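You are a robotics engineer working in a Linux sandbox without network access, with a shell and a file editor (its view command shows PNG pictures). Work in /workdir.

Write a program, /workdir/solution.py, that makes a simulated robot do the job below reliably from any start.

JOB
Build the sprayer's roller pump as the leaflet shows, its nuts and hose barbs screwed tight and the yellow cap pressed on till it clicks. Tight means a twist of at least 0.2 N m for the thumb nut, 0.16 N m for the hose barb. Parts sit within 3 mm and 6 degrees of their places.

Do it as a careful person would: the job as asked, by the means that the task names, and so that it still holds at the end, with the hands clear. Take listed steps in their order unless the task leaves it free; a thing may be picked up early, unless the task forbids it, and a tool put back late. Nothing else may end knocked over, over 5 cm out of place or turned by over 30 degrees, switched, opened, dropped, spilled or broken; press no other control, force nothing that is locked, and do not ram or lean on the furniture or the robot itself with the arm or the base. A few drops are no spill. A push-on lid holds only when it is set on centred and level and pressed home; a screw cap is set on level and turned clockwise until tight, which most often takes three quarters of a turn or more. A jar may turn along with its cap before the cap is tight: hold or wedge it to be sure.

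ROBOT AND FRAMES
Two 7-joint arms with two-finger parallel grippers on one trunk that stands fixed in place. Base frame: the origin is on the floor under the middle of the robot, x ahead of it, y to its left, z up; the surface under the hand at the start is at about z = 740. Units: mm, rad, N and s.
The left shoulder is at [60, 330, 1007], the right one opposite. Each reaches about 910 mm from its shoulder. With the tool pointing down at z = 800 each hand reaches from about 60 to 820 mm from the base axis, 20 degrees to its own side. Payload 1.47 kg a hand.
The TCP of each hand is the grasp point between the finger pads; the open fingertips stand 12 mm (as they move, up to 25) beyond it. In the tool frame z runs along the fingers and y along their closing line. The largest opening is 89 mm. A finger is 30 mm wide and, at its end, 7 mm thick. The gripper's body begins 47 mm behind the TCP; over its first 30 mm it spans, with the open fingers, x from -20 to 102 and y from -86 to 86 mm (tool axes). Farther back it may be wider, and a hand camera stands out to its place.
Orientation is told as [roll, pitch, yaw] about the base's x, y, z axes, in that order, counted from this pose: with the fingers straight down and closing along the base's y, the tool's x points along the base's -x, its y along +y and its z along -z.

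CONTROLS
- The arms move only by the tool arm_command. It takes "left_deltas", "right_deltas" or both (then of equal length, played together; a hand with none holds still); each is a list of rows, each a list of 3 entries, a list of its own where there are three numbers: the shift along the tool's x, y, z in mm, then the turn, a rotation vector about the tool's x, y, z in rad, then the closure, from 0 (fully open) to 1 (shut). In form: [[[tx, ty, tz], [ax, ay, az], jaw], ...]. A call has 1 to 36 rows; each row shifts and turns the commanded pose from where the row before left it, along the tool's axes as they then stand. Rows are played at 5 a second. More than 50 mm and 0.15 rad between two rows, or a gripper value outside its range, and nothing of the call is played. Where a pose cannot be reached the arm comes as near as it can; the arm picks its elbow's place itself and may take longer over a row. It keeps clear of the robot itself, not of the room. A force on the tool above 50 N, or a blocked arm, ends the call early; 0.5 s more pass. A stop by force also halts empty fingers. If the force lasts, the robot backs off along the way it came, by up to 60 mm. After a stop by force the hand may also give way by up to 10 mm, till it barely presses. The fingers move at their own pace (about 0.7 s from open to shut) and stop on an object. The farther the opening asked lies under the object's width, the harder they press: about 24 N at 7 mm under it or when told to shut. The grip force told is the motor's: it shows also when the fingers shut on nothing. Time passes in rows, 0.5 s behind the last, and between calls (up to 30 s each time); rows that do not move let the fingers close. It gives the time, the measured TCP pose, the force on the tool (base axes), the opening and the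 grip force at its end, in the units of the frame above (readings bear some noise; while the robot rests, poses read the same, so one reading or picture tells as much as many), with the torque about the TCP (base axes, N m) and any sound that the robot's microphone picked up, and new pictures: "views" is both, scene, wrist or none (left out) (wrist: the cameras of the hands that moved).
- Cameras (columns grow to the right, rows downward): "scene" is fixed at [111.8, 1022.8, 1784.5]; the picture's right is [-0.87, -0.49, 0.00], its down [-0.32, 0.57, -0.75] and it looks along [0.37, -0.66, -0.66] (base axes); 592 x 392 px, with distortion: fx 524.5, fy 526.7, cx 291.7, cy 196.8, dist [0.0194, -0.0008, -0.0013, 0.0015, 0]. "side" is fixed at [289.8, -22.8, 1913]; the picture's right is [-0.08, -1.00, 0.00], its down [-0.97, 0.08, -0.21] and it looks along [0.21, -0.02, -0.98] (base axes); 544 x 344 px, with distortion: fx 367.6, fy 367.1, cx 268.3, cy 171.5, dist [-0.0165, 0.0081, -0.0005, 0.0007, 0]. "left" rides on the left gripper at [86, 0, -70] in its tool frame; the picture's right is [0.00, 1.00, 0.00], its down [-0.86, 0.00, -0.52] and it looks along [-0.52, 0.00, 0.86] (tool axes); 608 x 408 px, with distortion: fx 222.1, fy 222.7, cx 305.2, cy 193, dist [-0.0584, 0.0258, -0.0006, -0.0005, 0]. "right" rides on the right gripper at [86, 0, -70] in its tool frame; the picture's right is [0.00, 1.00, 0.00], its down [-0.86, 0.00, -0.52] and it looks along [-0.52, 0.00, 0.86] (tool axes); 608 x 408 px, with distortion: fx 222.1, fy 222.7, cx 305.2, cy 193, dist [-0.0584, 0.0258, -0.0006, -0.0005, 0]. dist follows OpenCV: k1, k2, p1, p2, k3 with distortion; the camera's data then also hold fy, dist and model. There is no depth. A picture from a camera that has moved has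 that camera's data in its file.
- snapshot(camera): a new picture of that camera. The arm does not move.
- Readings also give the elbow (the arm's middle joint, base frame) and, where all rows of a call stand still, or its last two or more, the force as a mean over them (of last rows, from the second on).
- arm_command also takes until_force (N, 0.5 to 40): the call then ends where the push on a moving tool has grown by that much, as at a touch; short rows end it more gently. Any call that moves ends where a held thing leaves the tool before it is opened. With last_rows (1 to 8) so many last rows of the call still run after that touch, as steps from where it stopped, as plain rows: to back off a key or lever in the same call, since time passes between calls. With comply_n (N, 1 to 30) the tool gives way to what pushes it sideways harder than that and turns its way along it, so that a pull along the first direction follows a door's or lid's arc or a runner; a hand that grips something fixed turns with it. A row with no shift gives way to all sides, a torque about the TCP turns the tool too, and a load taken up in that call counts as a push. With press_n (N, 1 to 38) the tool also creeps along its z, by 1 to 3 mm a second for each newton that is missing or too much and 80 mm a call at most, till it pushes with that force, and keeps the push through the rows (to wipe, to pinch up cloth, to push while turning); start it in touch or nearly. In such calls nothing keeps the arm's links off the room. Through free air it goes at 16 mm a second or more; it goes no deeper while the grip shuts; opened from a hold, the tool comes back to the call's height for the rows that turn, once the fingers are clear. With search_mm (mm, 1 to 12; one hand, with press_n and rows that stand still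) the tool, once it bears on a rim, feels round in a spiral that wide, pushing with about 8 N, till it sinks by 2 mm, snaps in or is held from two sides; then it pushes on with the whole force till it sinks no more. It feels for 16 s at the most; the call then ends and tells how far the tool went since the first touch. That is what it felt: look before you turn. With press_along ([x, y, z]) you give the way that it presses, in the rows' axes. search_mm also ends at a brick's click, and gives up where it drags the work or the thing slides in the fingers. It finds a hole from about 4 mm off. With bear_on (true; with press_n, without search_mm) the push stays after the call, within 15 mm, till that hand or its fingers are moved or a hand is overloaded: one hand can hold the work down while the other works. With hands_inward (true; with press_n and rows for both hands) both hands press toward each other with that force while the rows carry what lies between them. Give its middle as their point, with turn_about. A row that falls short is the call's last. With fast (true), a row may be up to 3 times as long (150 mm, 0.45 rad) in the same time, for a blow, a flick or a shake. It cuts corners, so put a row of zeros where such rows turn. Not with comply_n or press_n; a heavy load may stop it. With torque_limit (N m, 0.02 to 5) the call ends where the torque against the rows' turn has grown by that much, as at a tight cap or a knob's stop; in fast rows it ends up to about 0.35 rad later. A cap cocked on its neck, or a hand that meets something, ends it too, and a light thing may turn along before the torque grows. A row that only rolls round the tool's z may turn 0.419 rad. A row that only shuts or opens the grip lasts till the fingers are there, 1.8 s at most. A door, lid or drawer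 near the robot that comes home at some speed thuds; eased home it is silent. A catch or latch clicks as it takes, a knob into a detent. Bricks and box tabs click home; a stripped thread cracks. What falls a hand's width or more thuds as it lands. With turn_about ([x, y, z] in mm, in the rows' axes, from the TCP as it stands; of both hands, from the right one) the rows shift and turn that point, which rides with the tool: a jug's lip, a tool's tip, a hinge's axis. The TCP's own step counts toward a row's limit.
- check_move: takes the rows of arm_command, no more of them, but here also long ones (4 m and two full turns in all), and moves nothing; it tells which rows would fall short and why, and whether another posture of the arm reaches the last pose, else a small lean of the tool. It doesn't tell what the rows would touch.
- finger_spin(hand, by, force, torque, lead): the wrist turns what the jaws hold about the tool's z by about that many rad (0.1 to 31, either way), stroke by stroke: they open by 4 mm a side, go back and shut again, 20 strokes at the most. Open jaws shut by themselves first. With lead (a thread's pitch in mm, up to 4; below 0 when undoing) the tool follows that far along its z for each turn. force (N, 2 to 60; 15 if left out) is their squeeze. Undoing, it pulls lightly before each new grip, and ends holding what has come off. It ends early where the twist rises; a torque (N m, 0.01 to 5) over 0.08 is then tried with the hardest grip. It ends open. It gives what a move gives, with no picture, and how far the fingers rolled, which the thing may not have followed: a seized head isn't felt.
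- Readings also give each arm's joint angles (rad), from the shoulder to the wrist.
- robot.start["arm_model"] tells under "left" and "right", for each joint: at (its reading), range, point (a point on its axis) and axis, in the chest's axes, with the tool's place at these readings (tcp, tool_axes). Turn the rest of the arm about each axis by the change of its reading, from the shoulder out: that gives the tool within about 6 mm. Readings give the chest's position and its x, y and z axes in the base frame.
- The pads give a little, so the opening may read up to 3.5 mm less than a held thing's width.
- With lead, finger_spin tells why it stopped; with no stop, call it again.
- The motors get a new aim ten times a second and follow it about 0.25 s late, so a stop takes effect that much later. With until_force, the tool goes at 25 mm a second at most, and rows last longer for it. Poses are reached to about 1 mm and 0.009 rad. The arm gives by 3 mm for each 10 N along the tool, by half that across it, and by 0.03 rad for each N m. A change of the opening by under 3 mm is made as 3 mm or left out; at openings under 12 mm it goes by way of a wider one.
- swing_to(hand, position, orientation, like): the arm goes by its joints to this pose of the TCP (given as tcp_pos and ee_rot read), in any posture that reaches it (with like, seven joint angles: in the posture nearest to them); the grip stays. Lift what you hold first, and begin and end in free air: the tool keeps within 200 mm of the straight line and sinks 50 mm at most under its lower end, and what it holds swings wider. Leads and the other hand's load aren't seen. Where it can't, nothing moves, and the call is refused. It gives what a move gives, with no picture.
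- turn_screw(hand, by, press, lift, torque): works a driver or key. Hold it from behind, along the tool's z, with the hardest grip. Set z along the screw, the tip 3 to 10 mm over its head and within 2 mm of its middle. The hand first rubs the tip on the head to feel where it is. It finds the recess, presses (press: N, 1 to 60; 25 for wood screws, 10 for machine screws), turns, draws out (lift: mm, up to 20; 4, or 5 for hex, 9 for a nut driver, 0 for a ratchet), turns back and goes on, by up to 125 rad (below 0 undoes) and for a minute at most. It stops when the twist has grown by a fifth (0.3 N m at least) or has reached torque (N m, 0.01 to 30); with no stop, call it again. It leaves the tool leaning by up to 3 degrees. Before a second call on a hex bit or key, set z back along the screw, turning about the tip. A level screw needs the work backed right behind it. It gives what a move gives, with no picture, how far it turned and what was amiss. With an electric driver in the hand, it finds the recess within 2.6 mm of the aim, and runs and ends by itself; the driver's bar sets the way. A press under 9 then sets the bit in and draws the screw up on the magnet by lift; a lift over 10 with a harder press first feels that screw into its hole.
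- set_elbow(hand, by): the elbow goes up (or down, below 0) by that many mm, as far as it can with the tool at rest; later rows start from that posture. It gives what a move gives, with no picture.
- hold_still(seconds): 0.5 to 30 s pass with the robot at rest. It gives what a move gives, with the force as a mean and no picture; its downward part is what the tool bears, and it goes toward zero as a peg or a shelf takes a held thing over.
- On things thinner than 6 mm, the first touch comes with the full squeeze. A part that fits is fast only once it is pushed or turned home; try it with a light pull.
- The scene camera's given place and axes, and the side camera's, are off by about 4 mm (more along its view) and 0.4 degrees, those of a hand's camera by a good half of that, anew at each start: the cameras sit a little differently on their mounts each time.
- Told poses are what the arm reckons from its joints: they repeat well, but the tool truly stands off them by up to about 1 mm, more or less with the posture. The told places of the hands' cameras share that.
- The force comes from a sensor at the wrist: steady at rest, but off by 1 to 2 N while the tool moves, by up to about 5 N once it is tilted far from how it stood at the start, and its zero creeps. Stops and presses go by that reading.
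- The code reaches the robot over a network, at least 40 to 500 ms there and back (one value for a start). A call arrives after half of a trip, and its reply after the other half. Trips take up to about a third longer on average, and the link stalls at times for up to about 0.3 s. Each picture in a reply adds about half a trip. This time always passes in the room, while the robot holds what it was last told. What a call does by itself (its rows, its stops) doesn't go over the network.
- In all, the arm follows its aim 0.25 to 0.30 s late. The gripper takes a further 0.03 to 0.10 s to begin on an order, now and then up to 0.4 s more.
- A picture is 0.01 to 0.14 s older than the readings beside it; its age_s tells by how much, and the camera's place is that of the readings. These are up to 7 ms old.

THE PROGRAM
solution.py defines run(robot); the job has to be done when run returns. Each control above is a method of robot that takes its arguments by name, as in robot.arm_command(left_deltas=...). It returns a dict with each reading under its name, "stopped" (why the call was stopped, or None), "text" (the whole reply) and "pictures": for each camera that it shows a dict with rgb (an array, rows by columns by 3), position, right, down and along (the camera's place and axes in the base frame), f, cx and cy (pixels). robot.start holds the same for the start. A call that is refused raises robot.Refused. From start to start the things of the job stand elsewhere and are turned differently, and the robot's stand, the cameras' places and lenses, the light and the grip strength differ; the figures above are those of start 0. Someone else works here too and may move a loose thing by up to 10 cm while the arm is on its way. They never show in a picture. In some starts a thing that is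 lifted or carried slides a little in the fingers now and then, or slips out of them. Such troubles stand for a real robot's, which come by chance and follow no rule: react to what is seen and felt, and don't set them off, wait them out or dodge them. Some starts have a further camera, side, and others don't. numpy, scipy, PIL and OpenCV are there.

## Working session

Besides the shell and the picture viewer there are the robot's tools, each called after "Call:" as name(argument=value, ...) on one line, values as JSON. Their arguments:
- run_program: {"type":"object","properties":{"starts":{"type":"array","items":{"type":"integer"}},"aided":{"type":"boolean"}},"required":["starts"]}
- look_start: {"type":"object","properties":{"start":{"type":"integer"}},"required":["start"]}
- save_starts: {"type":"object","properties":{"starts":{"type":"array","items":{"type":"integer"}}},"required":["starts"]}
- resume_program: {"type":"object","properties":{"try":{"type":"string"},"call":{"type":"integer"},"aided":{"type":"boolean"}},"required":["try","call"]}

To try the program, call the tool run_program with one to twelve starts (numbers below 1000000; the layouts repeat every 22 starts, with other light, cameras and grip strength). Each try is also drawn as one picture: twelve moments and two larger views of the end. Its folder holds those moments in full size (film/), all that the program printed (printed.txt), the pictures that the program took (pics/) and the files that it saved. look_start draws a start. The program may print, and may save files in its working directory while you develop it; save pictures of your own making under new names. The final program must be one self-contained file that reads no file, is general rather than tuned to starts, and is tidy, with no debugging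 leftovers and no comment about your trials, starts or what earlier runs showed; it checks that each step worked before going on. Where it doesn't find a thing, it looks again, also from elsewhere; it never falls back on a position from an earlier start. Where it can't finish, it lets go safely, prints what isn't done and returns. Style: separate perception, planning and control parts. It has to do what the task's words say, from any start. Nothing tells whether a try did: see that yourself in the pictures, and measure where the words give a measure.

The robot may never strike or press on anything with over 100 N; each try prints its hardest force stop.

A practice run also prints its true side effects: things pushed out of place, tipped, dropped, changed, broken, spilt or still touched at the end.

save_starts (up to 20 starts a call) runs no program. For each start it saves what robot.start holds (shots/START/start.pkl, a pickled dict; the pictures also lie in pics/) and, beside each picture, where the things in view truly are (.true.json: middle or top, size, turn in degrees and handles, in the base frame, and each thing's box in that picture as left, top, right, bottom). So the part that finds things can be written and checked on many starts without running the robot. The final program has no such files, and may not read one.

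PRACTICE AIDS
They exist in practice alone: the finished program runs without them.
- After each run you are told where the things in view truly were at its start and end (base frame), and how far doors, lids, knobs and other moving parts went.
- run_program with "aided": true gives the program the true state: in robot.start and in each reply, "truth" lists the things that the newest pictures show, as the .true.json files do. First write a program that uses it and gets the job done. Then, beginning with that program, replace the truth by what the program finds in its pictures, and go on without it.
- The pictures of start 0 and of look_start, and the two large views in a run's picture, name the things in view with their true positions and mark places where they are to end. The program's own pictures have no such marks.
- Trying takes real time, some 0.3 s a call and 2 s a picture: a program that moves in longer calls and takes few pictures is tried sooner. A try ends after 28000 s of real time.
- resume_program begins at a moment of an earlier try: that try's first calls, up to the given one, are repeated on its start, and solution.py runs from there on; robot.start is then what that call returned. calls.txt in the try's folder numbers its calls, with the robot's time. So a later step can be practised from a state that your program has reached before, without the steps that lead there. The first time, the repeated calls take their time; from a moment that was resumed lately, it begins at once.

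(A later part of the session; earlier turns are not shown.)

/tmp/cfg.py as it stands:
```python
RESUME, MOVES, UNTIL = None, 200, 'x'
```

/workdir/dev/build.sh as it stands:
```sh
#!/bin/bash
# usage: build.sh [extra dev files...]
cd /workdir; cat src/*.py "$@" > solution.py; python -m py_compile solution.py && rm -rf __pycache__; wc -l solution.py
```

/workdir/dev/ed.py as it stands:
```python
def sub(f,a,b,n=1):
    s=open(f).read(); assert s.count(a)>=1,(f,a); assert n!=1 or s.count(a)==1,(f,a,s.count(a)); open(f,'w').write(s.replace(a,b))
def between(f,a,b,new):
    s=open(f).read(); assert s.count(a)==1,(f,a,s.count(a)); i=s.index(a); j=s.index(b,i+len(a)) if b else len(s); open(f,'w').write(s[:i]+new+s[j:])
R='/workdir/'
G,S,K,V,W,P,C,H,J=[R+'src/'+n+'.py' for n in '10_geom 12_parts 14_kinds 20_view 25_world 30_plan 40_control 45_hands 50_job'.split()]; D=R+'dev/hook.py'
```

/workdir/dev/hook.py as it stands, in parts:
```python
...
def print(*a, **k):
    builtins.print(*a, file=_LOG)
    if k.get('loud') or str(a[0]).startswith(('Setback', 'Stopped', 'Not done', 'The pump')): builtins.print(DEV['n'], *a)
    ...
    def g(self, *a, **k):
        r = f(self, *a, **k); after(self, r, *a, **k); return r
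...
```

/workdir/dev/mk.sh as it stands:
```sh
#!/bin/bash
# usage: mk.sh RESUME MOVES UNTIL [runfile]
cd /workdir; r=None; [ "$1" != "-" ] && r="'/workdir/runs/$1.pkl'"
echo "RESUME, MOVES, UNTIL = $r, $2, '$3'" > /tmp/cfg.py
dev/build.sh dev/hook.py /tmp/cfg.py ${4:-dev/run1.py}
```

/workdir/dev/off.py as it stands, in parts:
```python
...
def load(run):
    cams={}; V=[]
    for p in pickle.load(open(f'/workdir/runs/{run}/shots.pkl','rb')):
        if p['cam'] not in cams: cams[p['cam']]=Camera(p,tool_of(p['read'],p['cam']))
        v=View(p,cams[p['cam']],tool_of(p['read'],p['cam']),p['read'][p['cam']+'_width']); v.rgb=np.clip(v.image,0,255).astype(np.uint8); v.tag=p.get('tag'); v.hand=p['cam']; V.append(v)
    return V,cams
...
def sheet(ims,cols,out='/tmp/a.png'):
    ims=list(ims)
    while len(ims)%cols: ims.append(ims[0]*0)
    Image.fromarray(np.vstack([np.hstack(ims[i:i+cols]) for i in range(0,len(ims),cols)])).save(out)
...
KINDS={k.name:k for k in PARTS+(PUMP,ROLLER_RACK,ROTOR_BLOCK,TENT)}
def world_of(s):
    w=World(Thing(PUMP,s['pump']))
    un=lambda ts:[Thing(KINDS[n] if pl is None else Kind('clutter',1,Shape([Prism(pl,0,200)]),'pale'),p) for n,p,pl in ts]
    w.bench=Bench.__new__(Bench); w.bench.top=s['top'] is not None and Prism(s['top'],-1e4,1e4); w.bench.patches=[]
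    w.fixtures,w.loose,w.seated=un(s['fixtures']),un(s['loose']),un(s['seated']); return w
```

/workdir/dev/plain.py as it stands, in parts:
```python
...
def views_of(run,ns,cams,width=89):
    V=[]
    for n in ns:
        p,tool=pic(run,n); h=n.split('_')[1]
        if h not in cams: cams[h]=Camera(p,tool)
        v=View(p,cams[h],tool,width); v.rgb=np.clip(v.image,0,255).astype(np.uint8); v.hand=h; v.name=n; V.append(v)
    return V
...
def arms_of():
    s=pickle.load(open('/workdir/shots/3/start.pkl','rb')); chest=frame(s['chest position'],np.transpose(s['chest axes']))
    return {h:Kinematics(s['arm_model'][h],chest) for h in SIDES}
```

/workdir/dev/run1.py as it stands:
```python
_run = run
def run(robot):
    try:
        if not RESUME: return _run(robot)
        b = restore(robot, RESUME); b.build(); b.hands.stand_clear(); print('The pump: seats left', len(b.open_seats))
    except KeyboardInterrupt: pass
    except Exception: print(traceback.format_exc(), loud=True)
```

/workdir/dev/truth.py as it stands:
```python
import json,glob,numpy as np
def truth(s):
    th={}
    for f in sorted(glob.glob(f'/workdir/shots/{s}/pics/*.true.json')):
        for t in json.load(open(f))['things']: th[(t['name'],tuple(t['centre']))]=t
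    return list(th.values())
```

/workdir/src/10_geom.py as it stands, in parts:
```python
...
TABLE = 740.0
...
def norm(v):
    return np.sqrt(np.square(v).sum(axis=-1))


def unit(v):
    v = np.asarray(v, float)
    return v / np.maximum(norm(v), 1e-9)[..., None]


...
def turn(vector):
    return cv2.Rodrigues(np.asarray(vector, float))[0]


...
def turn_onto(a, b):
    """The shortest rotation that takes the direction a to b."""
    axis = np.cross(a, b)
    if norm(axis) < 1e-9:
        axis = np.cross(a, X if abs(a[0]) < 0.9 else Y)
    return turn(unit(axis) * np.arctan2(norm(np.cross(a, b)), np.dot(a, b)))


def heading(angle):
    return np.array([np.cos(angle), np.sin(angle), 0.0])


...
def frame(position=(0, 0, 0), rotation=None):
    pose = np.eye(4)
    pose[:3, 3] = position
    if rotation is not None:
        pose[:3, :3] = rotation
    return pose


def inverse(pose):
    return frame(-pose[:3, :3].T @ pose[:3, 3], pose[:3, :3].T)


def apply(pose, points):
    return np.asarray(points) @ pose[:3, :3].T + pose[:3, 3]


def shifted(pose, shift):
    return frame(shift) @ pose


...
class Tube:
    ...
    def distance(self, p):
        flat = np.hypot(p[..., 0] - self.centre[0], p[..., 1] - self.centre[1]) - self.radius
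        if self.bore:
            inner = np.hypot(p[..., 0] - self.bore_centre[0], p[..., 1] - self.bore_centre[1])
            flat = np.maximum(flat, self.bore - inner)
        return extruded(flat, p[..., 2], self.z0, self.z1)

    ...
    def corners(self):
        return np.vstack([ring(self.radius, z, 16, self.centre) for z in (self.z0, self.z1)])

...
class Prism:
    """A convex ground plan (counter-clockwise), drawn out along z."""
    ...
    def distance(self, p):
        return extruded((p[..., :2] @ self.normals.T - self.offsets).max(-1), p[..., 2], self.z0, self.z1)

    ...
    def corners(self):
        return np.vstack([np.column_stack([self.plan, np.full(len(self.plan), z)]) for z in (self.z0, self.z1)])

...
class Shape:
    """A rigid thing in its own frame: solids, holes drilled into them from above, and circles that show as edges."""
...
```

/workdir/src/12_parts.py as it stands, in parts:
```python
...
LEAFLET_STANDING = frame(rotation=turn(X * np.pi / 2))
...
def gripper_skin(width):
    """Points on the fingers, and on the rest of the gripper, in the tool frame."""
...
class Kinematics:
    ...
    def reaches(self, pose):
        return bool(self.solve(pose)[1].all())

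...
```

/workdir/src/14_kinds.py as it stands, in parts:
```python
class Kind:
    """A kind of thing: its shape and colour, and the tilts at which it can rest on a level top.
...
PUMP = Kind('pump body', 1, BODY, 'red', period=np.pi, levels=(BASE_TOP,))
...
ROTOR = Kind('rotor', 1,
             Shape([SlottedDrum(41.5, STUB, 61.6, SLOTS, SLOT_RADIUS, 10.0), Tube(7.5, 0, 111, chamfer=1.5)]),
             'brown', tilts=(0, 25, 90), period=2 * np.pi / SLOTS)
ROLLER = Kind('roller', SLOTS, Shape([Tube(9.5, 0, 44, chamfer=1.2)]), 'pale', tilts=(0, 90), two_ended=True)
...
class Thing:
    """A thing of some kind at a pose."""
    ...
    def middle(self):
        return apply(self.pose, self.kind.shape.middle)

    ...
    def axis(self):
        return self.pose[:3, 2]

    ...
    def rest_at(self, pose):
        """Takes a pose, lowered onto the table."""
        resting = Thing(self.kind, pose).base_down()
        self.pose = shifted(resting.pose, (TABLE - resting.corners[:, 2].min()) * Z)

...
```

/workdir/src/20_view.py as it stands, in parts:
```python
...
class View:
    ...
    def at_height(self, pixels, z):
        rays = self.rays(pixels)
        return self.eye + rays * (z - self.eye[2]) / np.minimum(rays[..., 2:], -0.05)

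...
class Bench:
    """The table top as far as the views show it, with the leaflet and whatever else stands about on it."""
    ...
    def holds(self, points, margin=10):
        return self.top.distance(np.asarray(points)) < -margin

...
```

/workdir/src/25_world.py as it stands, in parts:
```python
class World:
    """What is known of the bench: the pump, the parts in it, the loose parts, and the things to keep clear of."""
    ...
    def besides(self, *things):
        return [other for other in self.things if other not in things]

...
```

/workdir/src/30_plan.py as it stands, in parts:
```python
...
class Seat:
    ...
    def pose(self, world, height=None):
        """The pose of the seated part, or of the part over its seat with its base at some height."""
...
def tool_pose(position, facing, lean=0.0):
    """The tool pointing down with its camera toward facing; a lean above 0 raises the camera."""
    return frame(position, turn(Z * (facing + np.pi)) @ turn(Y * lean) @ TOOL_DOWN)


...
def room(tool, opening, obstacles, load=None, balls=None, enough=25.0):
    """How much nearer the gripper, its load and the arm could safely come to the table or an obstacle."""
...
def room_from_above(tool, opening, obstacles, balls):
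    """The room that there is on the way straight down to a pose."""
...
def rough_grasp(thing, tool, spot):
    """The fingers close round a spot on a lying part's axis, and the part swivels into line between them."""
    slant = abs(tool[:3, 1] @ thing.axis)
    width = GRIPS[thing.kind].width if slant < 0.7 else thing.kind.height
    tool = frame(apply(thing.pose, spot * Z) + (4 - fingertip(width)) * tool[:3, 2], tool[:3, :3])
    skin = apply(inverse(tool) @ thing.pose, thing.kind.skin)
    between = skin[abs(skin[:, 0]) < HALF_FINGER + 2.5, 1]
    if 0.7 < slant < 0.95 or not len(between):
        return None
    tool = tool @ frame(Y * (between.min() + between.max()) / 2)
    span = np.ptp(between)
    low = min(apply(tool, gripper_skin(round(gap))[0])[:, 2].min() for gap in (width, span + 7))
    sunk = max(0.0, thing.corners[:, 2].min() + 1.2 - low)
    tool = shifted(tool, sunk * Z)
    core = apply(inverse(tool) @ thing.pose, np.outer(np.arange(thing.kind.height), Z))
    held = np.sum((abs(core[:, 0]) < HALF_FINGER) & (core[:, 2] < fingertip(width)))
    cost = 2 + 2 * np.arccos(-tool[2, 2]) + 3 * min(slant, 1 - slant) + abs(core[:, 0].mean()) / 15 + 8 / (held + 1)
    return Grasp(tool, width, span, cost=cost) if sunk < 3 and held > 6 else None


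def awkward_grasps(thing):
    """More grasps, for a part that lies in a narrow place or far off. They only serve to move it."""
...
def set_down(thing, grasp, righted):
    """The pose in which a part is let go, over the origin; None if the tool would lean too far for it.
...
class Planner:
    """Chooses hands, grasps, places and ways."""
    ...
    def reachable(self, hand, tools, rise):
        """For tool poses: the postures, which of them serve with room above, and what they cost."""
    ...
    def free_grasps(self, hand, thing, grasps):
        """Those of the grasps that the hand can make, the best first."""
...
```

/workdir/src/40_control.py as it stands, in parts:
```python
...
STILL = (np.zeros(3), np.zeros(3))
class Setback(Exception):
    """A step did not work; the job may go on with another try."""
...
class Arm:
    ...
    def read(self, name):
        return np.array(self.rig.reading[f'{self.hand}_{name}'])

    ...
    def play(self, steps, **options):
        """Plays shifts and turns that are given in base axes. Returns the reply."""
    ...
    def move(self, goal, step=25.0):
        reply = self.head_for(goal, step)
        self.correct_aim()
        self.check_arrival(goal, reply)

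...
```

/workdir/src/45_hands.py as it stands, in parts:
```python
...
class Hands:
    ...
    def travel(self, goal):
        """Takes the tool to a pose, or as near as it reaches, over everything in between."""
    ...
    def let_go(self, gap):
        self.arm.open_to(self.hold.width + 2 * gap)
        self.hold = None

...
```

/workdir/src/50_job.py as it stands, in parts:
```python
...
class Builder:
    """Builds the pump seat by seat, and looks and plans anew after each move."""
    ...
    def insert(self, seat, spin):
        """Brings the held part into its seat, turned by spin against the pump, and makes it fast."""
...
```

View /tmp/a.png

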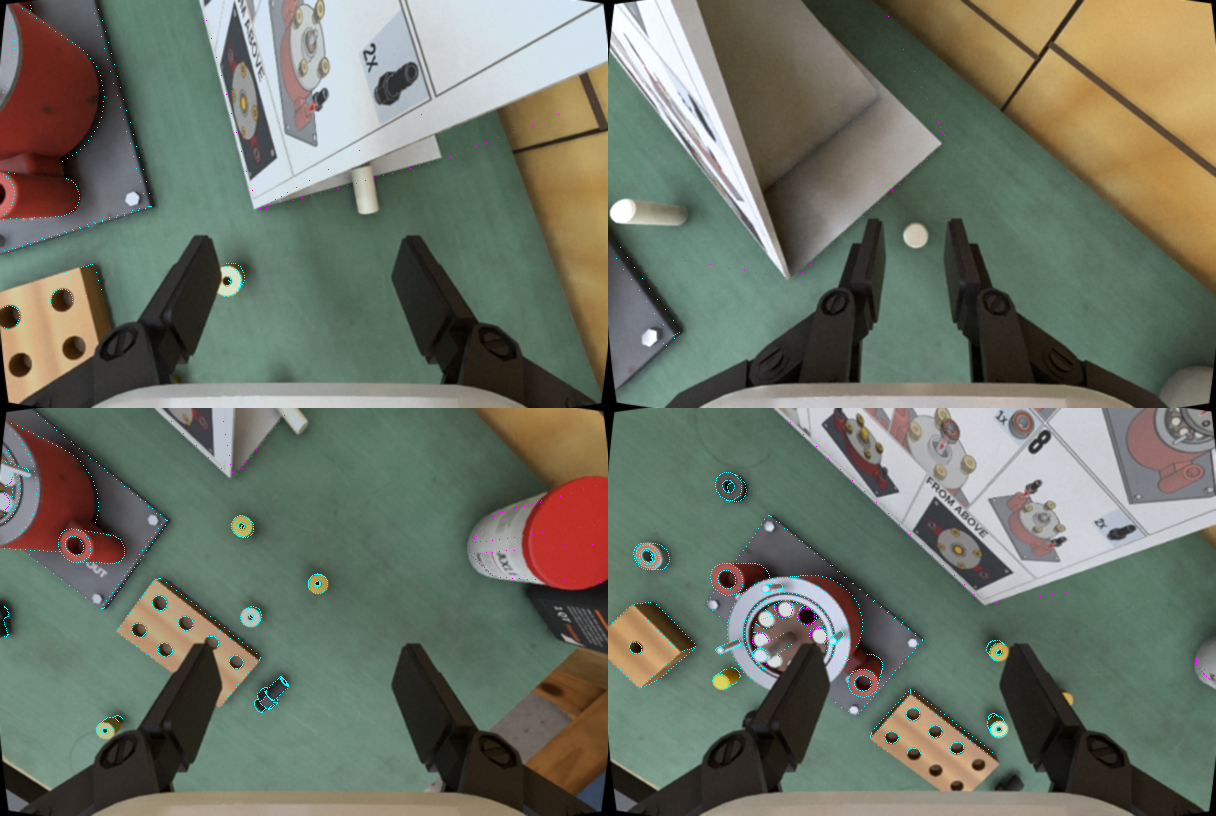

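```bash
cd /workdir && cat > /tmp/b.py <<'EOF'
exec(open('/workdir/dev/plain.py').read())
run='041_start311'; pp,cm=pickle.load(open('/tmp/w311.pkl','rb')); cams={}
views_of(run,['000_left','000_right'],cams)
for h in cams: cams[h].mount,cams[h].gain=cm[h]
pp,top,fx,lo,se=pickle.load(open('/tmp/w311b.pkl','rb'))
w=world_of(dict(pump=pp,top=top,fixtures=fx,loose=lo,seated=se))
EOF
cat /tmp/b.py > /tmp/a.py; cat >> /tmp/a.py <<'EOF'
v=views_of(run,['244_right'],cams,33)[0]; v2=views_of(run,['399_right'],cams)[0]
L=w.fixtures[0].pose@inverse(LEAFLET_STANDING)
for nm,vv,px,z in (('foot corner',v,(180,277),740),('back corner',v,(333,143),743),('strut far',v,(269,98),743),('strut near',v,(160,190),743),('foot',v2,(254,209),740),('back',v2,(440,158),743),('rollerA',v2,(363,168),752),('rollerB',v2,(367,212),750)):
    p=vv.at_height(np.array(px,float),z); print(nm,p,apply(inverse(L),p))
ims=[cv2.resize(v.rgb[0:300,0:400],None,fx=1.5,fy=1.5,interpolation=cv2.INTER_CUBIC),cv2.resize(v2.rgb[110:260,240:440],None,fx=3,fy=3,interpolation=cv2.INTER_CUBIC)]
sheet(ims,2)
EOF
python /tmp/a.py
```

```text
foot corner [ 772.89 -114.83  740.  ] [  -2.78 -210.12    0.  ]
back corner [ 965.81 -124.42  743.  ] [ 190.36 -212.98    3.  ]
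strut far [954.28 -41.85 743.  ] [ 175.95 -130.86    3.  ]
strut near [811.37 -39.02 743.  ] [  33.04 -133.02    3.  ]
foot [ 772.84 -117.69  740.  ] [  -2.73 -212.99    0.  ]
back [ 964.69 -125.23  743.  ] [ 189.26 -213.83    3.  ]
rollerA [ 885.94 -112.37  752.  ] [ 110.11 -203.72   12.  ]
rollerB [ 876.96 -153.31  750.  ] [ 102.57 -244.94   10.  ]
```

View /tmp/a.png

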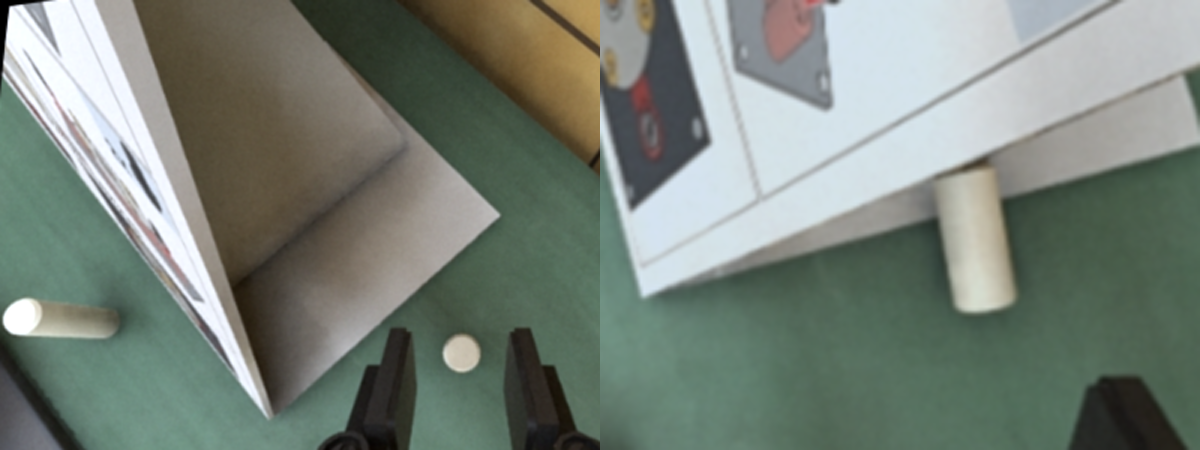

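```bash
cd /workdir && cat /tmp/b.py > /tmp/a.py; cat >> /tmp/a.py <<'EOF'
P=Planner(w,arms_of())
ax=unit([9,41,2.]); r=Thing(ROLLER,frame(np.array([881,-132,750.5])-22*ax,turn_onto(Z,unit(ax*[1,1,0])))); w.loose.append(r)
def test():
    for f in (neat_grasps,awkward_grasps):
        G=f(r); _,fine,_=P.reachable('right',[g.tool for g in G],40); _,fine0,_=P.reachable('right',[g.tool for g in G],0)
        rooms=[room_from_above(g.tool,g.span+7,w.besides(r),None) for g in G]
        print(f.__name__,len(G),'reach',fine.sum(),fine0.sum(),'room',sum(x>0 for x in rooms),'best room of reachable',sorted([round(x,1) for x,k in zip(rooms,fine) if k])[-5:], [round(room(g.tool,g.span+7,w.besides(r)),1) for g,k,x in zip(G,fine0,rooms) if k and x>-25])
test()
t=w.fixtures[0]; W=213
t.kind=Kind('leaflet',1,Shape([Prism([(0,0),(9,0),(107,289),(98.5,292)],-W,W),Prism([(5,0),(190,0),(98.5,292)],-133,133)]),'pale')
test()
EOF
python /tmp/a.py
```

```text
neat_grasps 14 reach 0 0 room 0 best room of reachable [] []
awkward_grasps 316 reach 0 0 room 2 best room of reachable [] []
neat_grasps 14 reach 0 0 room 5 best room of reachable [] []
awkward_grasps 316 reach 0 0 room 42 best room of reachable [] []
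```

```bash
cd /workdir && cat > dev/cover.py <<'EOF'
exec(open('/workdir/dev/plain.py').read())
arms=arms_of(); sh=arms['right'].shoulder
def cell(a):
    k,tilt,d,phi=a; k=KINDS[k]
    w=World(Thing(PUMP,frame([600,200,740]))); w.bench=Bench.__new__(Bench); w.bench.top=Prism([(250,-800),(1000,-800),(1000,800),(250,800)],-1e4,1e4)
    P=Planner(w,{'right':arms['right']}); t=Thing(k,np.eye(4)); t.rest_at(frame((0,0,0),turn(Z*np.radians(phi))@turn(Y*np.radians(tilt))))
    t.pose=shifted(t.pose,(sh+d*X-t.middle)*[1,1,0]); w.loose.append(t)
    for f,c in ((neat_grasps,'N'),(awkward_grasps,'a')):
        G=[g for g in f(t) if set_down(t,g,False) is not None or set_down(t,g,True) is not None]
        if next(P.free_grasps('right',t,G),None): return c
    return '.'
if __name__=='__main__':
    from multiprocessing import Pool
    D=range(720,941,20)
    with Pool(2) as p:
        for k,tilt,phis in (('roller',0,[0]),('roller',90,range(0,91,15)),('thumb nut',0,[0]),('thumb nut',180,[0]),('thumb nut',66,range(0,181,30)),('thumb nut',90,range(0,181,30)),('cap',0,[0]),('cap',90,range(0,181,30)),('hose barb',0,[0]),('hose barb',97.4,range(0,181,30)),('seal',0,[0]),('bearing',0,[0]),('end plate',0,[0]),('rotor',25,range(0,181,30)),('rotor',90,range(0,181,30))):
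            R=p.map(cell,[(k,tilt,d,phi) for phi in phis for d in D]); n=len(D)
            print(f'{k:10s}{tilt:4.0f}',' '.join(''.join(R[i*n:i*n+n]) for i in range(len(phis))),flush=True)
EOF
time python dev/cover.py; python - <<'EOF'
import sys; sys.path.insert(0,'/workdir/dev')
from truth import truth
import numpy as np, collections
D=collections.defaultdict(list)
for s in range(22):
    for t in truth(s):
        c=np.array(t['centre']); D[t['name']].append(min(np.hypot(c[0]-60,c[1]-y) for y in (330,-330)))
for k,v in D.items(): print(k,len(v),np.sort(v)[::-1][:10].round())
EOF
```

```text
roller       0 NNNNNNNNa...
roller      90 NNNNNNNNN... NNNNNNNN.... NNNNNNN..... NNNNNN...... NNNNa....... NNaaa....... aaaaa.......
thumb nut    0 NNNNNNNNa...
thumb nut  180 NNNNNNNNN...
thumb nut   66 NNNNNNNNa... NNNNNNNaa... NNNNaaaa.... aaaaaaaa.... NNNNaaaaa... NNNNNNNaa... NNNNNNNNa...
thumb nut   90 NNNNNNNNa... NNNNNNNaa... NNNNaaaa.... aaaaaaaa.... NNNNaaaa.... NNNNNNNaa... NNNNNNNNa...
cap          0 NNNNNNNNa...
cap         90 NNNNNNNNa... NNNNNNNaa... NNNNaaaa.... aaaaaaaa.... NNNNaaaa.... NNNNNNNaa... NNNNNNNN....
hose barb    0 NNNNNNNNa...
hose barb   97 NNNaaaaaaa.. NNNNaaaaaa.. NNaaaaaaa... aaaaaaaaa... NNNNaaaa.... NNNNNNNN.... NNNNNNNNN...
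seal         0 NNNNNNNNa...
bearing      0 NNNNNNNNa...
end plate    0 NNNNNNNNa...
rotor       25 NN.......... NN.......... N........... ............ NNNNN....... NNNNNNNNN... NNNNNNNNNN..
rotor       90 NNNNNNaaaaa. NNNNNaaaaaa. NNNaaaaaaa.. aaaaaaaa.... NNNNaaaaaa.. NNNNNNNNaaa. NNNNNNNNNNa.
slotted rotor 22 [704. 697. 696. 680. 668. 652. 635. 627. 619. 613.]
pump roller 176 [846. 839. 798. 784. 784. 777. 773. 768. 759. 756.]
end plate 22 [697. 668. 615. 614. 611. 604. 598. 593. 578. 569.]
shaft seal 22 [834. 806. 802. 787. 780. 735. 702. 698. 683. 677.]
pump bearing 22 [860. 788. 786. 723. 712. 698. 681. 674. 671. 661.]
thumb nut 88 [784. 777. 770. 770. 768. 766. 765. 753. 732. 731.]
real	1m16.972s
user	2m23.518s
sys	0m0.652s
```

```bash
cd /workdir && cp -r src /tmp/src_041 && cat > /tmp/e.py <<'EOF'
exec(open('/workdir/dev/ed.py').read())
sub(P,"""    skin = apply(inverse(tool) @ thing.pose, thing.kind.skin)
""","""    if abs(tool[2, 0]) > 0.4:
        short = thing.corners[:, 2].min() + 0.5 - apply(tool, gripper_skin(round(width))[0])[:, 2].min()
        tool = tool @ frame(X * np.clip(max(short, 0) / tool[2, 0], -9, 9))
    skin = apply(inverse(tool) @ thing.pose, thing.kind.skin)
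""")
EOF
python /tmp/e.py; python dev/cover.py | grep -E "  90|  66|  97"; cat /tmp/b.py > /tmp/a.py; cat >> /tmp/a.py <<'EOF'
P=Planner(w,arms_of())
ax=unit([9,41,2.]); r=Thing(ROLLER,frame(np.array([881,-132,749.5])-22*ax,turn_onto(Z,unit(ax*[1,1,0])))); w.loose.append(r)
def test():
    for f in (awkward_grasps,):
        G=f(r); _,fine,_=P.reachable('right',[g.tool for g in G],40)
        rooms=[room_from_above(g.tool,g.span+7,w.besides(r),None) for g in G]
        print(f.__name__,len(G),'reach',fine.sum(),'room',sum(x>0 for x in rooms),'best room of reachable',sorted([round(float(x),1) for x,k in zip(rooms,fine) if k])[-5:])
test()
t=w.fixtures[0]; W=213
t.kind=Kind('leaflet',1,Shape([Prism([(0,0),(9,0),(107,289),(98.5,292)],-W,W),Prism([(5,0),(190,0),(98.5,292)],-133,133)]),'pale')
test()
EOF
python /tmp/a.py
```

```text
roller      90 NNNNNNNNN... NNNNNNNNa... NNNNNNNaa... NNNNNNaaa... NNNNaaaaa... NNaaaaaaa... aaaaaaaaa...
thumb nut   66 NNNNNNNNa... NNNNNNNaa... NNNNaaaaa... aaaaaaaa.... NNNNaaaaa... NNNNNNNaa... NNNNNNNNa...
thumb nut   90 NNNNNNNNa... NNNNNNNaa... NNNNaaaaa... aaaaaaaaa... NNNNaaaaa... NNNNNNNaa... NNNNNNNNa...
cap         90 NNNNNNNNa... NNNNNNNaa... NNNNaaaaa... aaaaaaaaa... NNNNaaaaa... NNNNNNNaa... NNNNNNNNa...
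hose barb   97 NNNaaaaaaa.. NNNNaaaaaa.. NNaaaaaaa... aaaaaaaaa... NNNNaaaaa... NNNNNNNNa... NNNNNNNNNa..
rotor       90 NNNNNNaaaaa. NNNNNaaaaaa. NNNaaaaaaa.. aaaaaaaa.... NNNNaaaaaa.. NNNNNNNNaaa. NNNNNNNNNNa.
awkward_grasps 586 reach 43 room 6 best room of reachable [-23.0, -18.6, -16.6, -14.4, -11.7]
awkward_grasps 586 reach 43 room 128 best room of reachable [-6.3, -2.2, -2.0, 6.5, 14.3]
```

```bash
cd /workdir && cat /tmp/b.py > /tmp/a.py; cat >> /tmp/a.py <<'EOF'
P=Planner(w,arms_of())
ax=unit([9,41,2.]); r=Thing(ROLLER,frame(np.array([881,-132,749.5])-22*ax,turn_onto(Z,unit(ax*[1,1,0])))); w.loose.append(r)
G=awkward_grasps(r); A,fine,_=P.reachable('right',[g.tool for g in G],40); G=[g for g,k in zip(G,fine) if k]
def test():
    rooms=[room_from_above(g.tool,g.span+7,w.besides(r),None) for g in G]
    for k in np.argsort(rooms)[-3:]:
        g=G[k]; print('  %.1f'%rooms[k],'pointing',g.tool[:3,2],'y',g.tool[:3,1],'tcp',g.tool[:3,3],'w',g.width,round(g.span,1),[round(float(room(shifted(g.tool,h*Z),g.span+7,w.besides(r)))) for h in (0,30,60,100,150,200)])
t=w.fixtures[0]; W=215.5
for sh in ([Prism([(0,0),(197,0),(98.5,292)],-W,W)],[Prism([(0,0),(9,0),(107,289),(98.5,292)],-W,W),Prism([(5,0),(190,0),(98.5,292)],-135,135)],[Prism([(0,0),(107,0),(107,292),(98.5,292)],-W,W),Prism([(5,0),(190,0),(98.5,292)],-135,135)]):
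    t.kind=Kind('leaflet',1,Shape(sh),'pale'); print('model'); test()
EOF
python /tmp/a.py
```

```text
model
  -16.6 pointing [ 0.48  0.53 -0.7 ] y [ 0.74 -0.67  0.  ] tcp [ 866.43 -147.95  768.76] w 19 38.2 [-17, -17, -17, -17, -17, -14]
  -14.4 pointing [ 0.57  0.62 -0.54] y [ 0.74 -0.67  0.  ] tcp [ 864.13 -150.47  766.74] w 19 38.2 [-14, -14, -14, -14, -14, -12]
  -11.7 pointing [ 0.5   0.7  -0.51] y [ 0.74 -0.65 -0.18] tcp [ 867.27 -152.84  770.36] w 19 37.7 [-12, -12, -12, -12, -12, -9]
model
  -4.5 pointing [ 0.48  0.53 -0.7 ] y [ 0.74 -0.67  0.  ] tcp [ 866.43 -147.95  768.76] w 19 38.2 [-4, -6, -3, -7, -5, -5]
  4.0 pointing [ 0.57  0.62 -0.54] y [ 0.74 -0.67  0.  ] tcp [ 864.13 -150.47  766.74] w 19 38.2 [4, 4, 5, 5, -5, -5]
  12.0 pointing [ 0.5   0.7  -0.51] y [ 0.74 -0.65 -0.18] tcp [ 867.27 -152.84  770.36] w 19 37.7 [12, 12, 12, 10, -2, -5]
model
  -16.6 pointing [ 0.48  0.53 -0.7 ] y [ 0.74 -0.67  0.  ] tcp [ 866.43 -147.95  768.76] w 19 38.2 [-17, -17, -17, -17, -17, -14]
  -14.4 pointing [ 0.57  0.62 -0.54] y [ 0.74 -0.67  0.  ] tcp [ 864.13 -150.47  766.74] w 19 38.2 [-14, -14, -14, -14, -14, -12]
  -11.7 pointing [ 0.5   0.7  -0.51] y [ 0.74 -0.65 -0.18] tcp [ 867.27 -152.84  770.36] w 19 37.7 [-12, -12, -12, -12, -12, -9]
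```

```bash
cd /workdir && cat dev/x9.py | head -40; grep -c . truths.txt; python - <<'EOF'
import sys; sys.path.insert(0,'/workdir/dev')
from truth import truth
for s in range(22):
    L=[(t['name'][:9],t['tilt']) for t in truth(s) if 40<t['tilt']<140 and 'barb' not in t['name']]
    if L: print(s,L)
EOF
```

```text
SABOTAGE = {}
def layout_of(w):
    best = []
    for s in range(22):
        try: d = pickle.load(open(f'/workdir/dev/worlds/{s}.pkl', 'rb'))
        except Exception: continue
        best.append((sum(min(norm(t.pose[:3, 3] - p[:3, 3]) for n, p, _ in d['loose']) for t in w.loose), s))
    return min(best)[1]
_insert = Builder.insert
def insert(b, seat, spin):
    H, w = b.hands, b.world; kind = seat.kind
    if not SABOTAGE:
        SABOTAGE['rng'] = np.random.default_rng(int(w.pump.pose[0, 3] * 1000)); SABOTAGE['todo'] = list(MODES[int(w.pump.pose[1, 3] * 1000) % len(MODES)])
        print('mode', SABOTAGE['todo'], loud=True)
    rng = SABOTAGE['rng']
    if kind.name in SABOTAGE['todo'] and (kind.count == 1 or rng.uniform() < 0.6):
        SABOTAGE['todo'].remove(kind.name)
        off = 25 * rng.uniform(0, 1) * heading(rng.uniform(0, 6.28)); pose = seat.pose(w, max(seat.entry, FACE + 20) + rng.uniform(15, 35))
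        if kind in (NUT, BARB): off = off + 0.4 * (w.pump.middle - pose[:3, 3]) * [1, 1, 0] + 25 * Z
        H.travel(H.hold.tool_for(shifted(turned(pose, Z * spin), off))); H.let_go(8); H.arm.play([STILL] * 3)
        raise Setback(f'DROPPED the {kind.name}')
    _insert(b, seat, spin)
Builder.insert = insert
MODES = [('roller', 'roller', 'thumb nut', 'seal', 'cap'), ('rotor', 'roller', 'thumb nut', 'bearing', 'hose barb'), ('roller', 'thumb nut', 'thumb nut', 'seal', 'bearing', 'cap')]
374
0 [('pump roll', 90)]
```

```bash
cd /workdir && cat > dev/x10.py <<'EOF'
SAB = dict(todo=['roller', 'roller', 'thumb nut', 'hose barb', 'cap'], rng=np.random.default_rng())
_insert = Builder.insert
def insert(b, seat, spin):
    H, w, rng = b.hands, b.world, SAB['rng']; kind = seat.kind; arm = H.arm
    if kind.name in SAB['todo'] and (kind.count < 3 or rng.uniform() < 0.6):
        for _ in range(400):
            a = rng.uniform(-0.7, 0.7); p = arm.kinematics.shoulder * [1, 1, 0] + rng.uniform(790, 830) * heading(a) + (TABLE + 45) * Z
            tool = tool_pose(p, a + rng.choice([-1, 1]) * rng.uniform(0.6, 1.1), 0.9); q = apply(tool, 30 * Z) * [1, 1, 0] + (TABLE + 10) * Z
            if w.bench.holds(q, 90) and min(o.distance(q) for o in w.things) > 100 and arm.kinematics.reaches([tool, shifted(tool, 60 * Z)]) and room_from_above(tool, 50, w.things, None) > 10:
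                low = apply(tool @ H.hold.in_tool, kind.shape.corners)[:, 2].min(); tips = apply(tool, gripper_skin(30)[0])[:, 2].min()
                SAB['todo'].remove(kind.name); H.travel(shifted(tool, 50 * Z)); arm.move(shifted(tool, (TABLE + 6 - min(low, tips)) * Z)); H.let_go(12); arm.play([STILL] * 3)
                raise Setback(f'LAID the {kind.name}')
    _insert(b, seat, spin)
Builder.insert = insert
_neat, _awk = neat_grasps, awkward_grasps
def far(t): return abs(t.axis[2]) < 0.5 and t.kind is not ROTOR and min(norm(t.middle[:2] - [60, y]) for y in (330, -330)) > 780
def neat_grasps(t): return [] if far(t) else _neat(t)
def awkward_grasps(t): return [g for g in _awk(t) if not far(t) or g.tool[2, 0] > 0.6]
EOF
dev/mk.sh - 200 x dev/x10.py
```

```text
2406 solution.py
```

Call:
run_program(starts=[320,321,322,323,324,325], aided=true)

```text
start 320: the program ran to its end; ended at 2797 s after 1450 calls; force stops 0; side effects: none; picture: runs/042_start320/film.png
truly, at the start (base frame, mm): slotted rotor middle [357.0, 215.0, 792.0], turned 103.0 degrees; pump roller middle [729.0, 146.0, 762.0], turned -25.0 degrees; pump roller middle [395.0, -123.0, 762.0], turned 24.0 degrees; pump roller middle [484.0, -341.0, 762.0], turned 11.0 degrees; pump roller middle [476.0, -24.0, 762.0], turned -81.0 degrees; pump roller middle [598.0, -407.0, 762.0], turned 68.0 degrees; pump roller middle [732.0, -29.0, 762.0], turned 161.0 degrees; pump roller middle [780.0, -139.0, 762.0], turned 178.0 degrees; pump roller middle [724.0, -289.0, 762.0], turned 110.0 degrees; end plate middle [711.0, 579.0, 752.0], turned -20.0 degrees; shaft seal middle [733.0, 260.0, 744.0], turned -172.0 degrees; pump bearing middle [620.0, 316.0, 745.0],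 turned 38.0 degrees; thumb nut middle [747.0, 86.0, 751.0], turned -7.0 degrees; thumb nut middle [451.0, 98.0, 751.0], turned -168.0 degrees; thumb nut middle [574.0, -324.0, 751.0], turned 71.0 degrees; thumb nut middle [693.0, -138.0, 751.0], turned 10.0 degrees
truly, at the end (base frame, mm): slotted rotor middle [601.0, 100.0, 808.0], turned -180.0 degrees; pump roller middle [633.0, 100.0, 792.0], turned 6.0 degrees; pump roller middle [625.0, 76.0, 792.0], turned -63.0 degrees; pump roller middle [624.0, 123.0, 792.0], turned 114.0 degrees; pump roller middle [577.0, 76.0, 792.0], turned 168.0 degrees; pump roller middle [600.0, 66.0, 792.0], turned -143.0 degrees; pump roller middle [567.0, 100.0, 792.0], turned 103.0 degrees; end plate middle [601.0, 100.0, 827.0], turned -90.0 degrees; shaft seal middle [601.0, 100.0, 827.0], turned 114.0 degrees; pump bearing middle [601.0, 100.0, 836.0], turned 57.0 degrees; thumb nut middle [641.0, 141.0, 834.0], turned 7.0 degrees; thumb nut middle [641.0, 59.0, 834.0], turned -100.0 degrees; thumb nut middle [559.0, 141.0, 834.0], turned 115.0 degrees; thumb nut middle [559.0, 59.0, 834.0], turned 34.0 degrees; hose barb middle [600.0, 0.0, 811.0], turned -48.0 degrees; hose barb middle [600.0, 200.0, 811.0], turned -49.0 degrees
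101 Setback: LAID the roller.
182 Setback: LAID the roller.
419 Setback: the roller is not where it was.
524 Setback: the left arm did not get there: stopped in row 3 (left hand): the held thing left the tool; the commanded pose is now the measured one.
608 Setback: LAID the thumb nut.
899 Setback: the left arm did not get there: stopped in row 3 (left hand): the held thing left the tool; the commanded pose is now the measured one.
1146 Setback: LAID the hose barb.
1348 Setback: LAID the cap.
1450 The pump is built.

start 321: the program ran to its end; ended at 2432 s after 1316 calls; force stops 0; side effects: none; picture: runs/042_start321/film.png
truly, at the start (base frame, mm): slotted rotor middle [687.0, 336.0, 795.0], turned 27.0 degrees; pump roller middle [493.0, -32.0, 762.0], turned -166.0 degrees; pump roller middle [476.0, 72.0, 762.0], turned 149.0 degrees; pump roller middle [423.0, -57.0, 762.0], turned 16.0 degrees; pump roller middle [740.0, -233.0, 762.0], turned 92.0 degrees; pump roller middle [692.0, -201.0, 762.0], turned 82.0 degrees; pump roller middle [415.0, 117.0, 762.0], turned -114.0 degrees; pump roller middle [380.0, -295.0, 762.0], turned -123.0 degrees; pump roller middle [561.0, -325.0, 762.0], turned -168.0 degrees; end plate middle [625.0, 543.0, 752.0], turned 68.0 degrees; shaft seal middle [750.0, 224.0, 744.0], turned -80.0 degrees; pump bearing middle [458.0, 322.0, 745.0], turned -32.0 degrees; thumb nut middle [731.0, -40.0, 751.0], turned -143.0 degrees; thumb nut middle [654.0, -334.0, 751.0], turned 11.0 degrees; thumb nut middle [444.0, -148.0, 751.0], turned -82.0 degrees; thumb nut middle [673.0, -143.0, 751.0], turned -177.0 degrees
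truly, at the end (base frame, mm): slotted rotor middle [600.0, 100.0, 808.0], turned 1.0 degrees; pump roller middle [624.0, 124.0, 792.0], turned -95.0 degrees; pump roller middle [634.0, 100.0, 792.0], turned -171.0 degrees; pump roller middle [624.0, 77.0, 792.0], turned -144.0 degrees; pump roller middle [601.0, 67.0, 792.0], turned 138.0 degrees; pump roller middle [576.0, 76.0, 792.0], turned 78.0 degrees; pump roller middle [600.0, 134.0, 792.0], turned 124.0 degrees; pump roller middle [577.0, 124.0, 792.0], turned -154.0 degrees; pump roller middle [567.0, 100.0, 792.0], turned -169.0 degrees; end plate middle [601.0, 100.0, 827.0], turned 0.0 degrees; shaft seal middle [601.0, 100.0, 827.0], turned 132.0 degrees; pump bearing middle [600.0, 100.0, 836.0], turned -33.0 degrees; thumb nut middle [559.0, 59.0, 834.0], turned -119.0 degrees; thumb nut middle [641.0, 59.0, 834.0], turned 86.0 degrees; thumb nut middle [641.0, 141.0, 834.0], turned -57.0 degrees; thumb nut middle [559.0, 141.0, 834.0], turned 176.0 degrees
46 Setback: the rotor is not where it was.
141 Setback: LAID the roller.
223 Setback: LAID the roller.
622 Setback: LAID the thumb nut.
994 Setback: LAID the hose barb.
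1214 Setback: LAID the cap.
1316 The pump is built.

start 322: the program ran to its end; ended at 2354 s after 1267 calls; force stops 0; side effects: none; picture: runs/042_start322/film.png
truly, at the start (base frame, mm): slotted rotor middle [673.0, 306.0, 795.0], turned 170.0 degrees; pump roller middle [388.0, 67.0, 762.0], turned 9.0 degrees; pump roller middle [569.0, -323.0, 762.0], turned 39.0 degrees; pump roller middle [656.0, -93.0, 762.0], turned 19.0 degrees; pump roller middle [754.0, -125.0, 762.0], turned 69.0 degrees; pump roller middle [706.0, -195.0, 762.0], turned 68.0 degrees; pump roller middle [405.0, 140.0, 762.0], turned 134.0 degrees; pump roller middle [478.0, -102.0, 762.0], turned -87.0 degrees; pump roller middle [585.0, -226.0, 766.0], turned -90.0 degrees; end plate middle [514.0, 474.0, 752.0], turned -110.0 degrees; shaft seal middle [466.0, 232.0, 744.0], turned -42.0 degrees; pump bearing middle [659.0, 484.0, 745.0], turned -122.0 degrees; thumb nut middle [687.0, -316.0, 751.0], turned 84.0 degrees; thumb nut middle [632.0, -351.0, 751.0], turned -77.0 degrees; thumb nut middle [446.0, 28.0, 751.0], turned -118.0 degrees; thumb nut middle [786.0, -237.0, 751.0], turned -80.0 degrees
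truly, at the end (base frame, mm): slotted rotor middle [600.0, 99.0, 808.0], turned 135.0 degrees; pump roller middle [577.0, 77.0, 792.0], turned -2.0 degrees; pump roller middle [568.0, 100.0, 792.0], turned 58.0 degrees; pump roller middle [625.0, 123.0, 792.0], turned 168.0 degrees; pump roller middle [634.0, 100.0, 792.0], turned 140.0 degrees; pump roller middle [624.0, 76.0, 792.0], turned 179.0 degrees; pump roller middle [601.0, 134.0, 792.0], turned -99.0 degrees; pump roller middle [577.0, 124.0, 792.0], turned -117.0 degrees; pump roller middle [600.0, 66.0, 792.0], turned -32.0 degrees; end plate middle [601.0, 100.0, 827.0], turned 180.0 degrees; shaft seal middle [600.0, 100.0, 827.0], turned -46.0 degrees; pump bearing middle [600.0, 100.0, 836.0], turned -164.0 degrees; thumb nut middle [559.0, 141.0, 834.0], turned 93.0 degrees; thumb nut middle [641.0, 59.0, 834.0], turned -139.0 degrees; thumb nut middle [641.0, 141.0, 834.0], turned -90.0 degrees; thumb nut middle [559.0, 59.0, 834.0], turned -38.0 degrees
79 Setback: LAID the roller.
231 Setback: LAID the roller.
557 Setback: LAID the thumb nut.
924 Setback: LAID the hose barb.
1161 Setback: LAID the cap.
1267 The pump is built.

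start 323: the program ran to its end; ended at 2508 s after 1403 calls; force stops 0; side effects: none; picture: runs/042_start323/film.png
truly, at the start (base frame, mm): slotted rotor middle [539.0, -97.0, 803.0], turned 69.0 degrees; pump roller middle [483.0, 4.0, 762.0], turned 63.0 degrees; pump roller middle [406.0, 31.0, 762.0], turned 53.0 degrees; pump roller middle [754.0, -350.0, 762.0], turned 171.0 degrees; pump roller middle [431.0, -308.0, 762.0], turned 82.0 degrees; pump roller middle [473.0, -415.0, 762.0], turned -31.0 degrees; pump roller middle [740.0, -53.0, 762.0], turned 143.0 degrees; pump roller middle [748.0, -160.0, 762.0], turned -128.0 degrees; pump roller middle [752.0, -269.0, 762.0], turned 53.0 degrees; end plate middle [570.0, 463.0, 752.0], turned -106.0 degrees; shaft seal middle [719.0, 88.0, 744.0], turned -155.0 degrees; pump bearing middle [671.0, 307.0, 745.0], turned 178.0 degrees; thumb nut middle [432.0, -15.0, 751.0], turned -108.0 degrees; thumb nut middle [827.0, -285.0, 751.0], turned -43.0 degrees; thumb nut middle [625.0, -412.0, 751.0], turned -118.0 degrees; thumb nut middle [528.0, -443.0, 751.0], turned 162.0 degrees
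truly, at the end (base frame, mm): slotted rotor middle [600.0, 0.0, 808.0], turned 90.0 degrees; pump roller middle [567.0, 0.0, 792.0], turned -168.0 degrees; pump roller middle [624.0, 24.0, 792.0], turned 103.0 degrees; pump roller middle [601.0, 33.0, 792.0], turned 49.0 degrees; pump roller middle [633.0, 0.0, 792.0], turned 32.0 degrees; pump roller middle [600.0, -34.0, 792.0], turned -128.0 degrees; pump roller middle [577.0, -24.0, 792.0], turned 87.0 degrees; end plate middle [601.0, 0.0, 827.0], turned 180.0 degrees; shaft seal middle [601.0, 0.0, 827.0], turned -168.0 degrees; pump bearing middle [600.0, 0.0, 836.0], turned 147.0 degrees; thumb nut middle [641.0, 41.0, 834.0], turned -100.0 degrees; thumb nut middle [641.0, -41.0, 834.0], turned 99.0 degrees; thumb nut middle [559.0, -41.0, 834.0], turned -80.0 degrees; thumb nut middle [559.0, 41.0, 834.0], turned -160.0 degrees; hose barb middle [600.0, -100.0, 811.0], turned -77.0 degrees; hose barb middle [600.0, 100.0, 811.0], turned 84.0 degrees
80 Setback: LAID the roller.
291 Setback: the right arm did not get there: stopped (right hand): the held thing left the tool; the commanded pose is now the measured one.
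382 Setback: LAID the roller.
797 Setback: LAID the thumb nut.
1078 Setback: LAID the hose barb.
1299 Setback: LAID the cap.
1403 The pump is built.

start 324: the program ran to its end; ended at 2933 s after 1659 calls; force stops 0; side effects: none; picture: runs/042_start324/film.png
truly, at the start (base frame, mm): slotted rotor middle [716.0, 203.0, 795.0], turned -86.0 degrees; pump roller middle [684.0, -81.0, 762.0], turned 86.0 degrees; pump roller middle [605.0, -323.0, 762.0], turned 33.0 degrees; pump roller middle [355.0, -200.0, 762.0], turned -75.0 degrees; pump roller middle [724.0, -17.0, 762.0], turned -67.0 degrees; pump roller middle [644.0, -68.0, 762.0], turned 88.0 degrees; pump roller middle [711.0, 34.0, 762.0], turned 160.0 degrees; pump roller middle [461.0, -25.0, 762.0], turned -80.0 degrees; pump roller middle [732.0, -176.0, 762.0], turned -133.0 degrees; end plate middle [626.0, 559.0, 752.0], turned 133.0 degrees; shaft seal middle [725.0, 176.0, 744.0], turned 69.0 degrees; pump bearing middle [658.0, 373.0, 745.0], turned -160.0 degrees; thumb nut middle [417.0, 160.0, 751.0], turned -26.0 degrees; thumb nut middle [488.0, 185.0, 751.0], turned 109.0 degrees; thumb nut middle [396.0, -281.0, 751.0], turned -21.0 degrees; thumb nut middle [467.0, -70.0, 751.0], turned 116.0 degrees
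truly, at the end (base frame, mm): slotted rotor middle [600.0, 100.0, 808.0], turned -90.0 degrees; pump roller middle [567.0, 99.0, 792.0], turned 104.0 degrees; pump roller middle [601.0, 133.0, 792.0], turned 125.0 degrees; pump roller middle [624.0, 76.0, 792.0], turned -72.0 degrees; pump roller middle [601.0, 66.0, 792.0], turned -43.0 degrees; pump roller middle [578.0, 124.0, 792.0], turned 72.0 degrees; pump roller middle [633.0, 99.0, 792.0], turned -116.0 degrees; pump roller middle [624.0, 123.0, 792.0], turned -60.0 degrees; pump roller middle [576.0, 76.0, 792.0], turned -91.0 degrees; end plate middle [601.0, 100.0, 827.0], turned 90.0 degrees; pump bearing middle [601.0, 100.0, 836.0], turned 167.0 degrees; thumb nut middle [641.0, 141.0, 834.0], turned -16.0 degrees; thumb nut middle [559.0, 141.0, 834.0], turned 87.0 degrees; thumb nut middle [641.0, 59.0, 834.0], turned -52.0 degrees; thumb nut middle [559.0, 59.0, 834.0], turned 96.0 degrees; hose barb middle [600.0, 0.0, 811.0], turned -152.0 degrees
79 Setback: LAID the roller.
136 Setback: LAID the roller.
188 Setback: the left arm did not get there: stopped in row 5 (left hand): the held thing left the tool; the commanded pose is now the measured one.
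744 Setback: the left arm did not get there: stopped (left hand): the held thing left the tool; the commanded pose is now the measured one.
797 Setback: the fingers missed the thumb nut.
850 Setback: the fingers missed the thumb nut.
906 Setback: the fingers missed the thumb nut.
962 Setback: the left arm did not get there: stopped in row 5 (left hand): the held thing left the tool; the commanded pose is now the measured one.
1031 Setback: the left arm did not get there: stopped in row 4 (left hand): the held thing left the tool; the commanded pose is now the measured one.
1284 Setback: LAID the hose barb.
1491 Setback: LAID the cap.
1558 Setback: the cap is not where it was.
1659 The pump is built.

start 325: the program ran to its end; ended at 2373 s after 1327 calls; force stops 0; side effects: none; picture: runs/042_start325/film.png
truly, at the start (base frame, mm): slotted rotor middle [695.0, 317.0, 795.0], turned -76.0 degrees; pump roller middle [446.0, 134.0, 762.0], turned 107.0 degrees; pump roller middle [462.0, -31.0, 762.0], turned -174.0 degrees; pump roller middle [774.0, -34.0, 762.0], turned -93.0 degrees; pump roller middle [356.0, -136.0, 762.0], turned 97.0 degrees; pump roller middle [410.0, -205.0, 762.0], turned 82.0 degrees; pump roller middle [786.0, -154.0, 762.0], turned -22.0 degrees; pump roller middle [712.0, -13.0, 762.0], turned -99.0 degrees; pump roller middle [757.0, -211.0, 762.0], turned 47.0 degrees; end plate middle [612.0, 602.0, 752.0], turned 102.0 degrees; shaft seal middle [503.0, 462.0, 744.0], turned -52.0 degrees; pump bearing middle [451.0, 213.0, 745.0], turned -127.0 degrees; thumb nut middle [412.0, 45.0, 751.0], turned 35.0 degrees; thumb nut middle [661.0, -290.0, 751.0], turned 160.0 degrees; thumb nut middle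 [738.0, 67.0, 751.0], turned 157.0 degrees; thumb nut middle [647.0, -51.0, 751.0], turned -179.0 degrees
truly, at the end (base frame, mm): slotted rotor middle [600.0, 100.0, 808.0], turned -90.0 degrees; pump roller middle [633.0, 99.0, 792.0], turned 117.0 degrees; pump roller middle [624.0, 124.0, 792.0], turned -94.0 degrees; pump roller middle [577.0, 76.0, 792.0], turned -63.0 degrees; pump roller middle [601.0, 66.0, 792.0], turned -56.0 degrees; pump roller middle [624.0, 77.0, 792.0], turned 169.0 degrees; pump roller middle [568.0, 100.0, 792.0], turned 11.0 degrees; pump roller middle [601.0, 134.0, 792.0], turned -159.0 degrees; pump roller middle [577.0, 123.0, 792.0], turned 154.0 degrees; end plate middle [601.0, 100.0, 827.0], turned 90.0 degrees; pump bearing middle [601.0, 100.0, 836.0], turned -143.0 degrees; thumb nut middle [641.0, 59.0, 834.0], turned -51.0 degrees; thumb nut middle [559.0, 141.0, 834.0], turned -155.0 degrees; thumb nut middle [641.0, 141.0, 834.0], turned 139.0 degrees; thumb nut middle [559.0, 59.0, 834.0], turned -170.0 degrees; hose barb middle [600.0, 200.0, 811.0], turned 36.0 degrees
128 Setback: LAID the roller.
185 Setback: LAID the roller.
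387 Setback: the roller is not where it was.
575 Setback: LAID the thumb nut.
1007 Setback: LAID the hose barb.
1218 Setback: LAID the cap.
1327 The pump is built.
```

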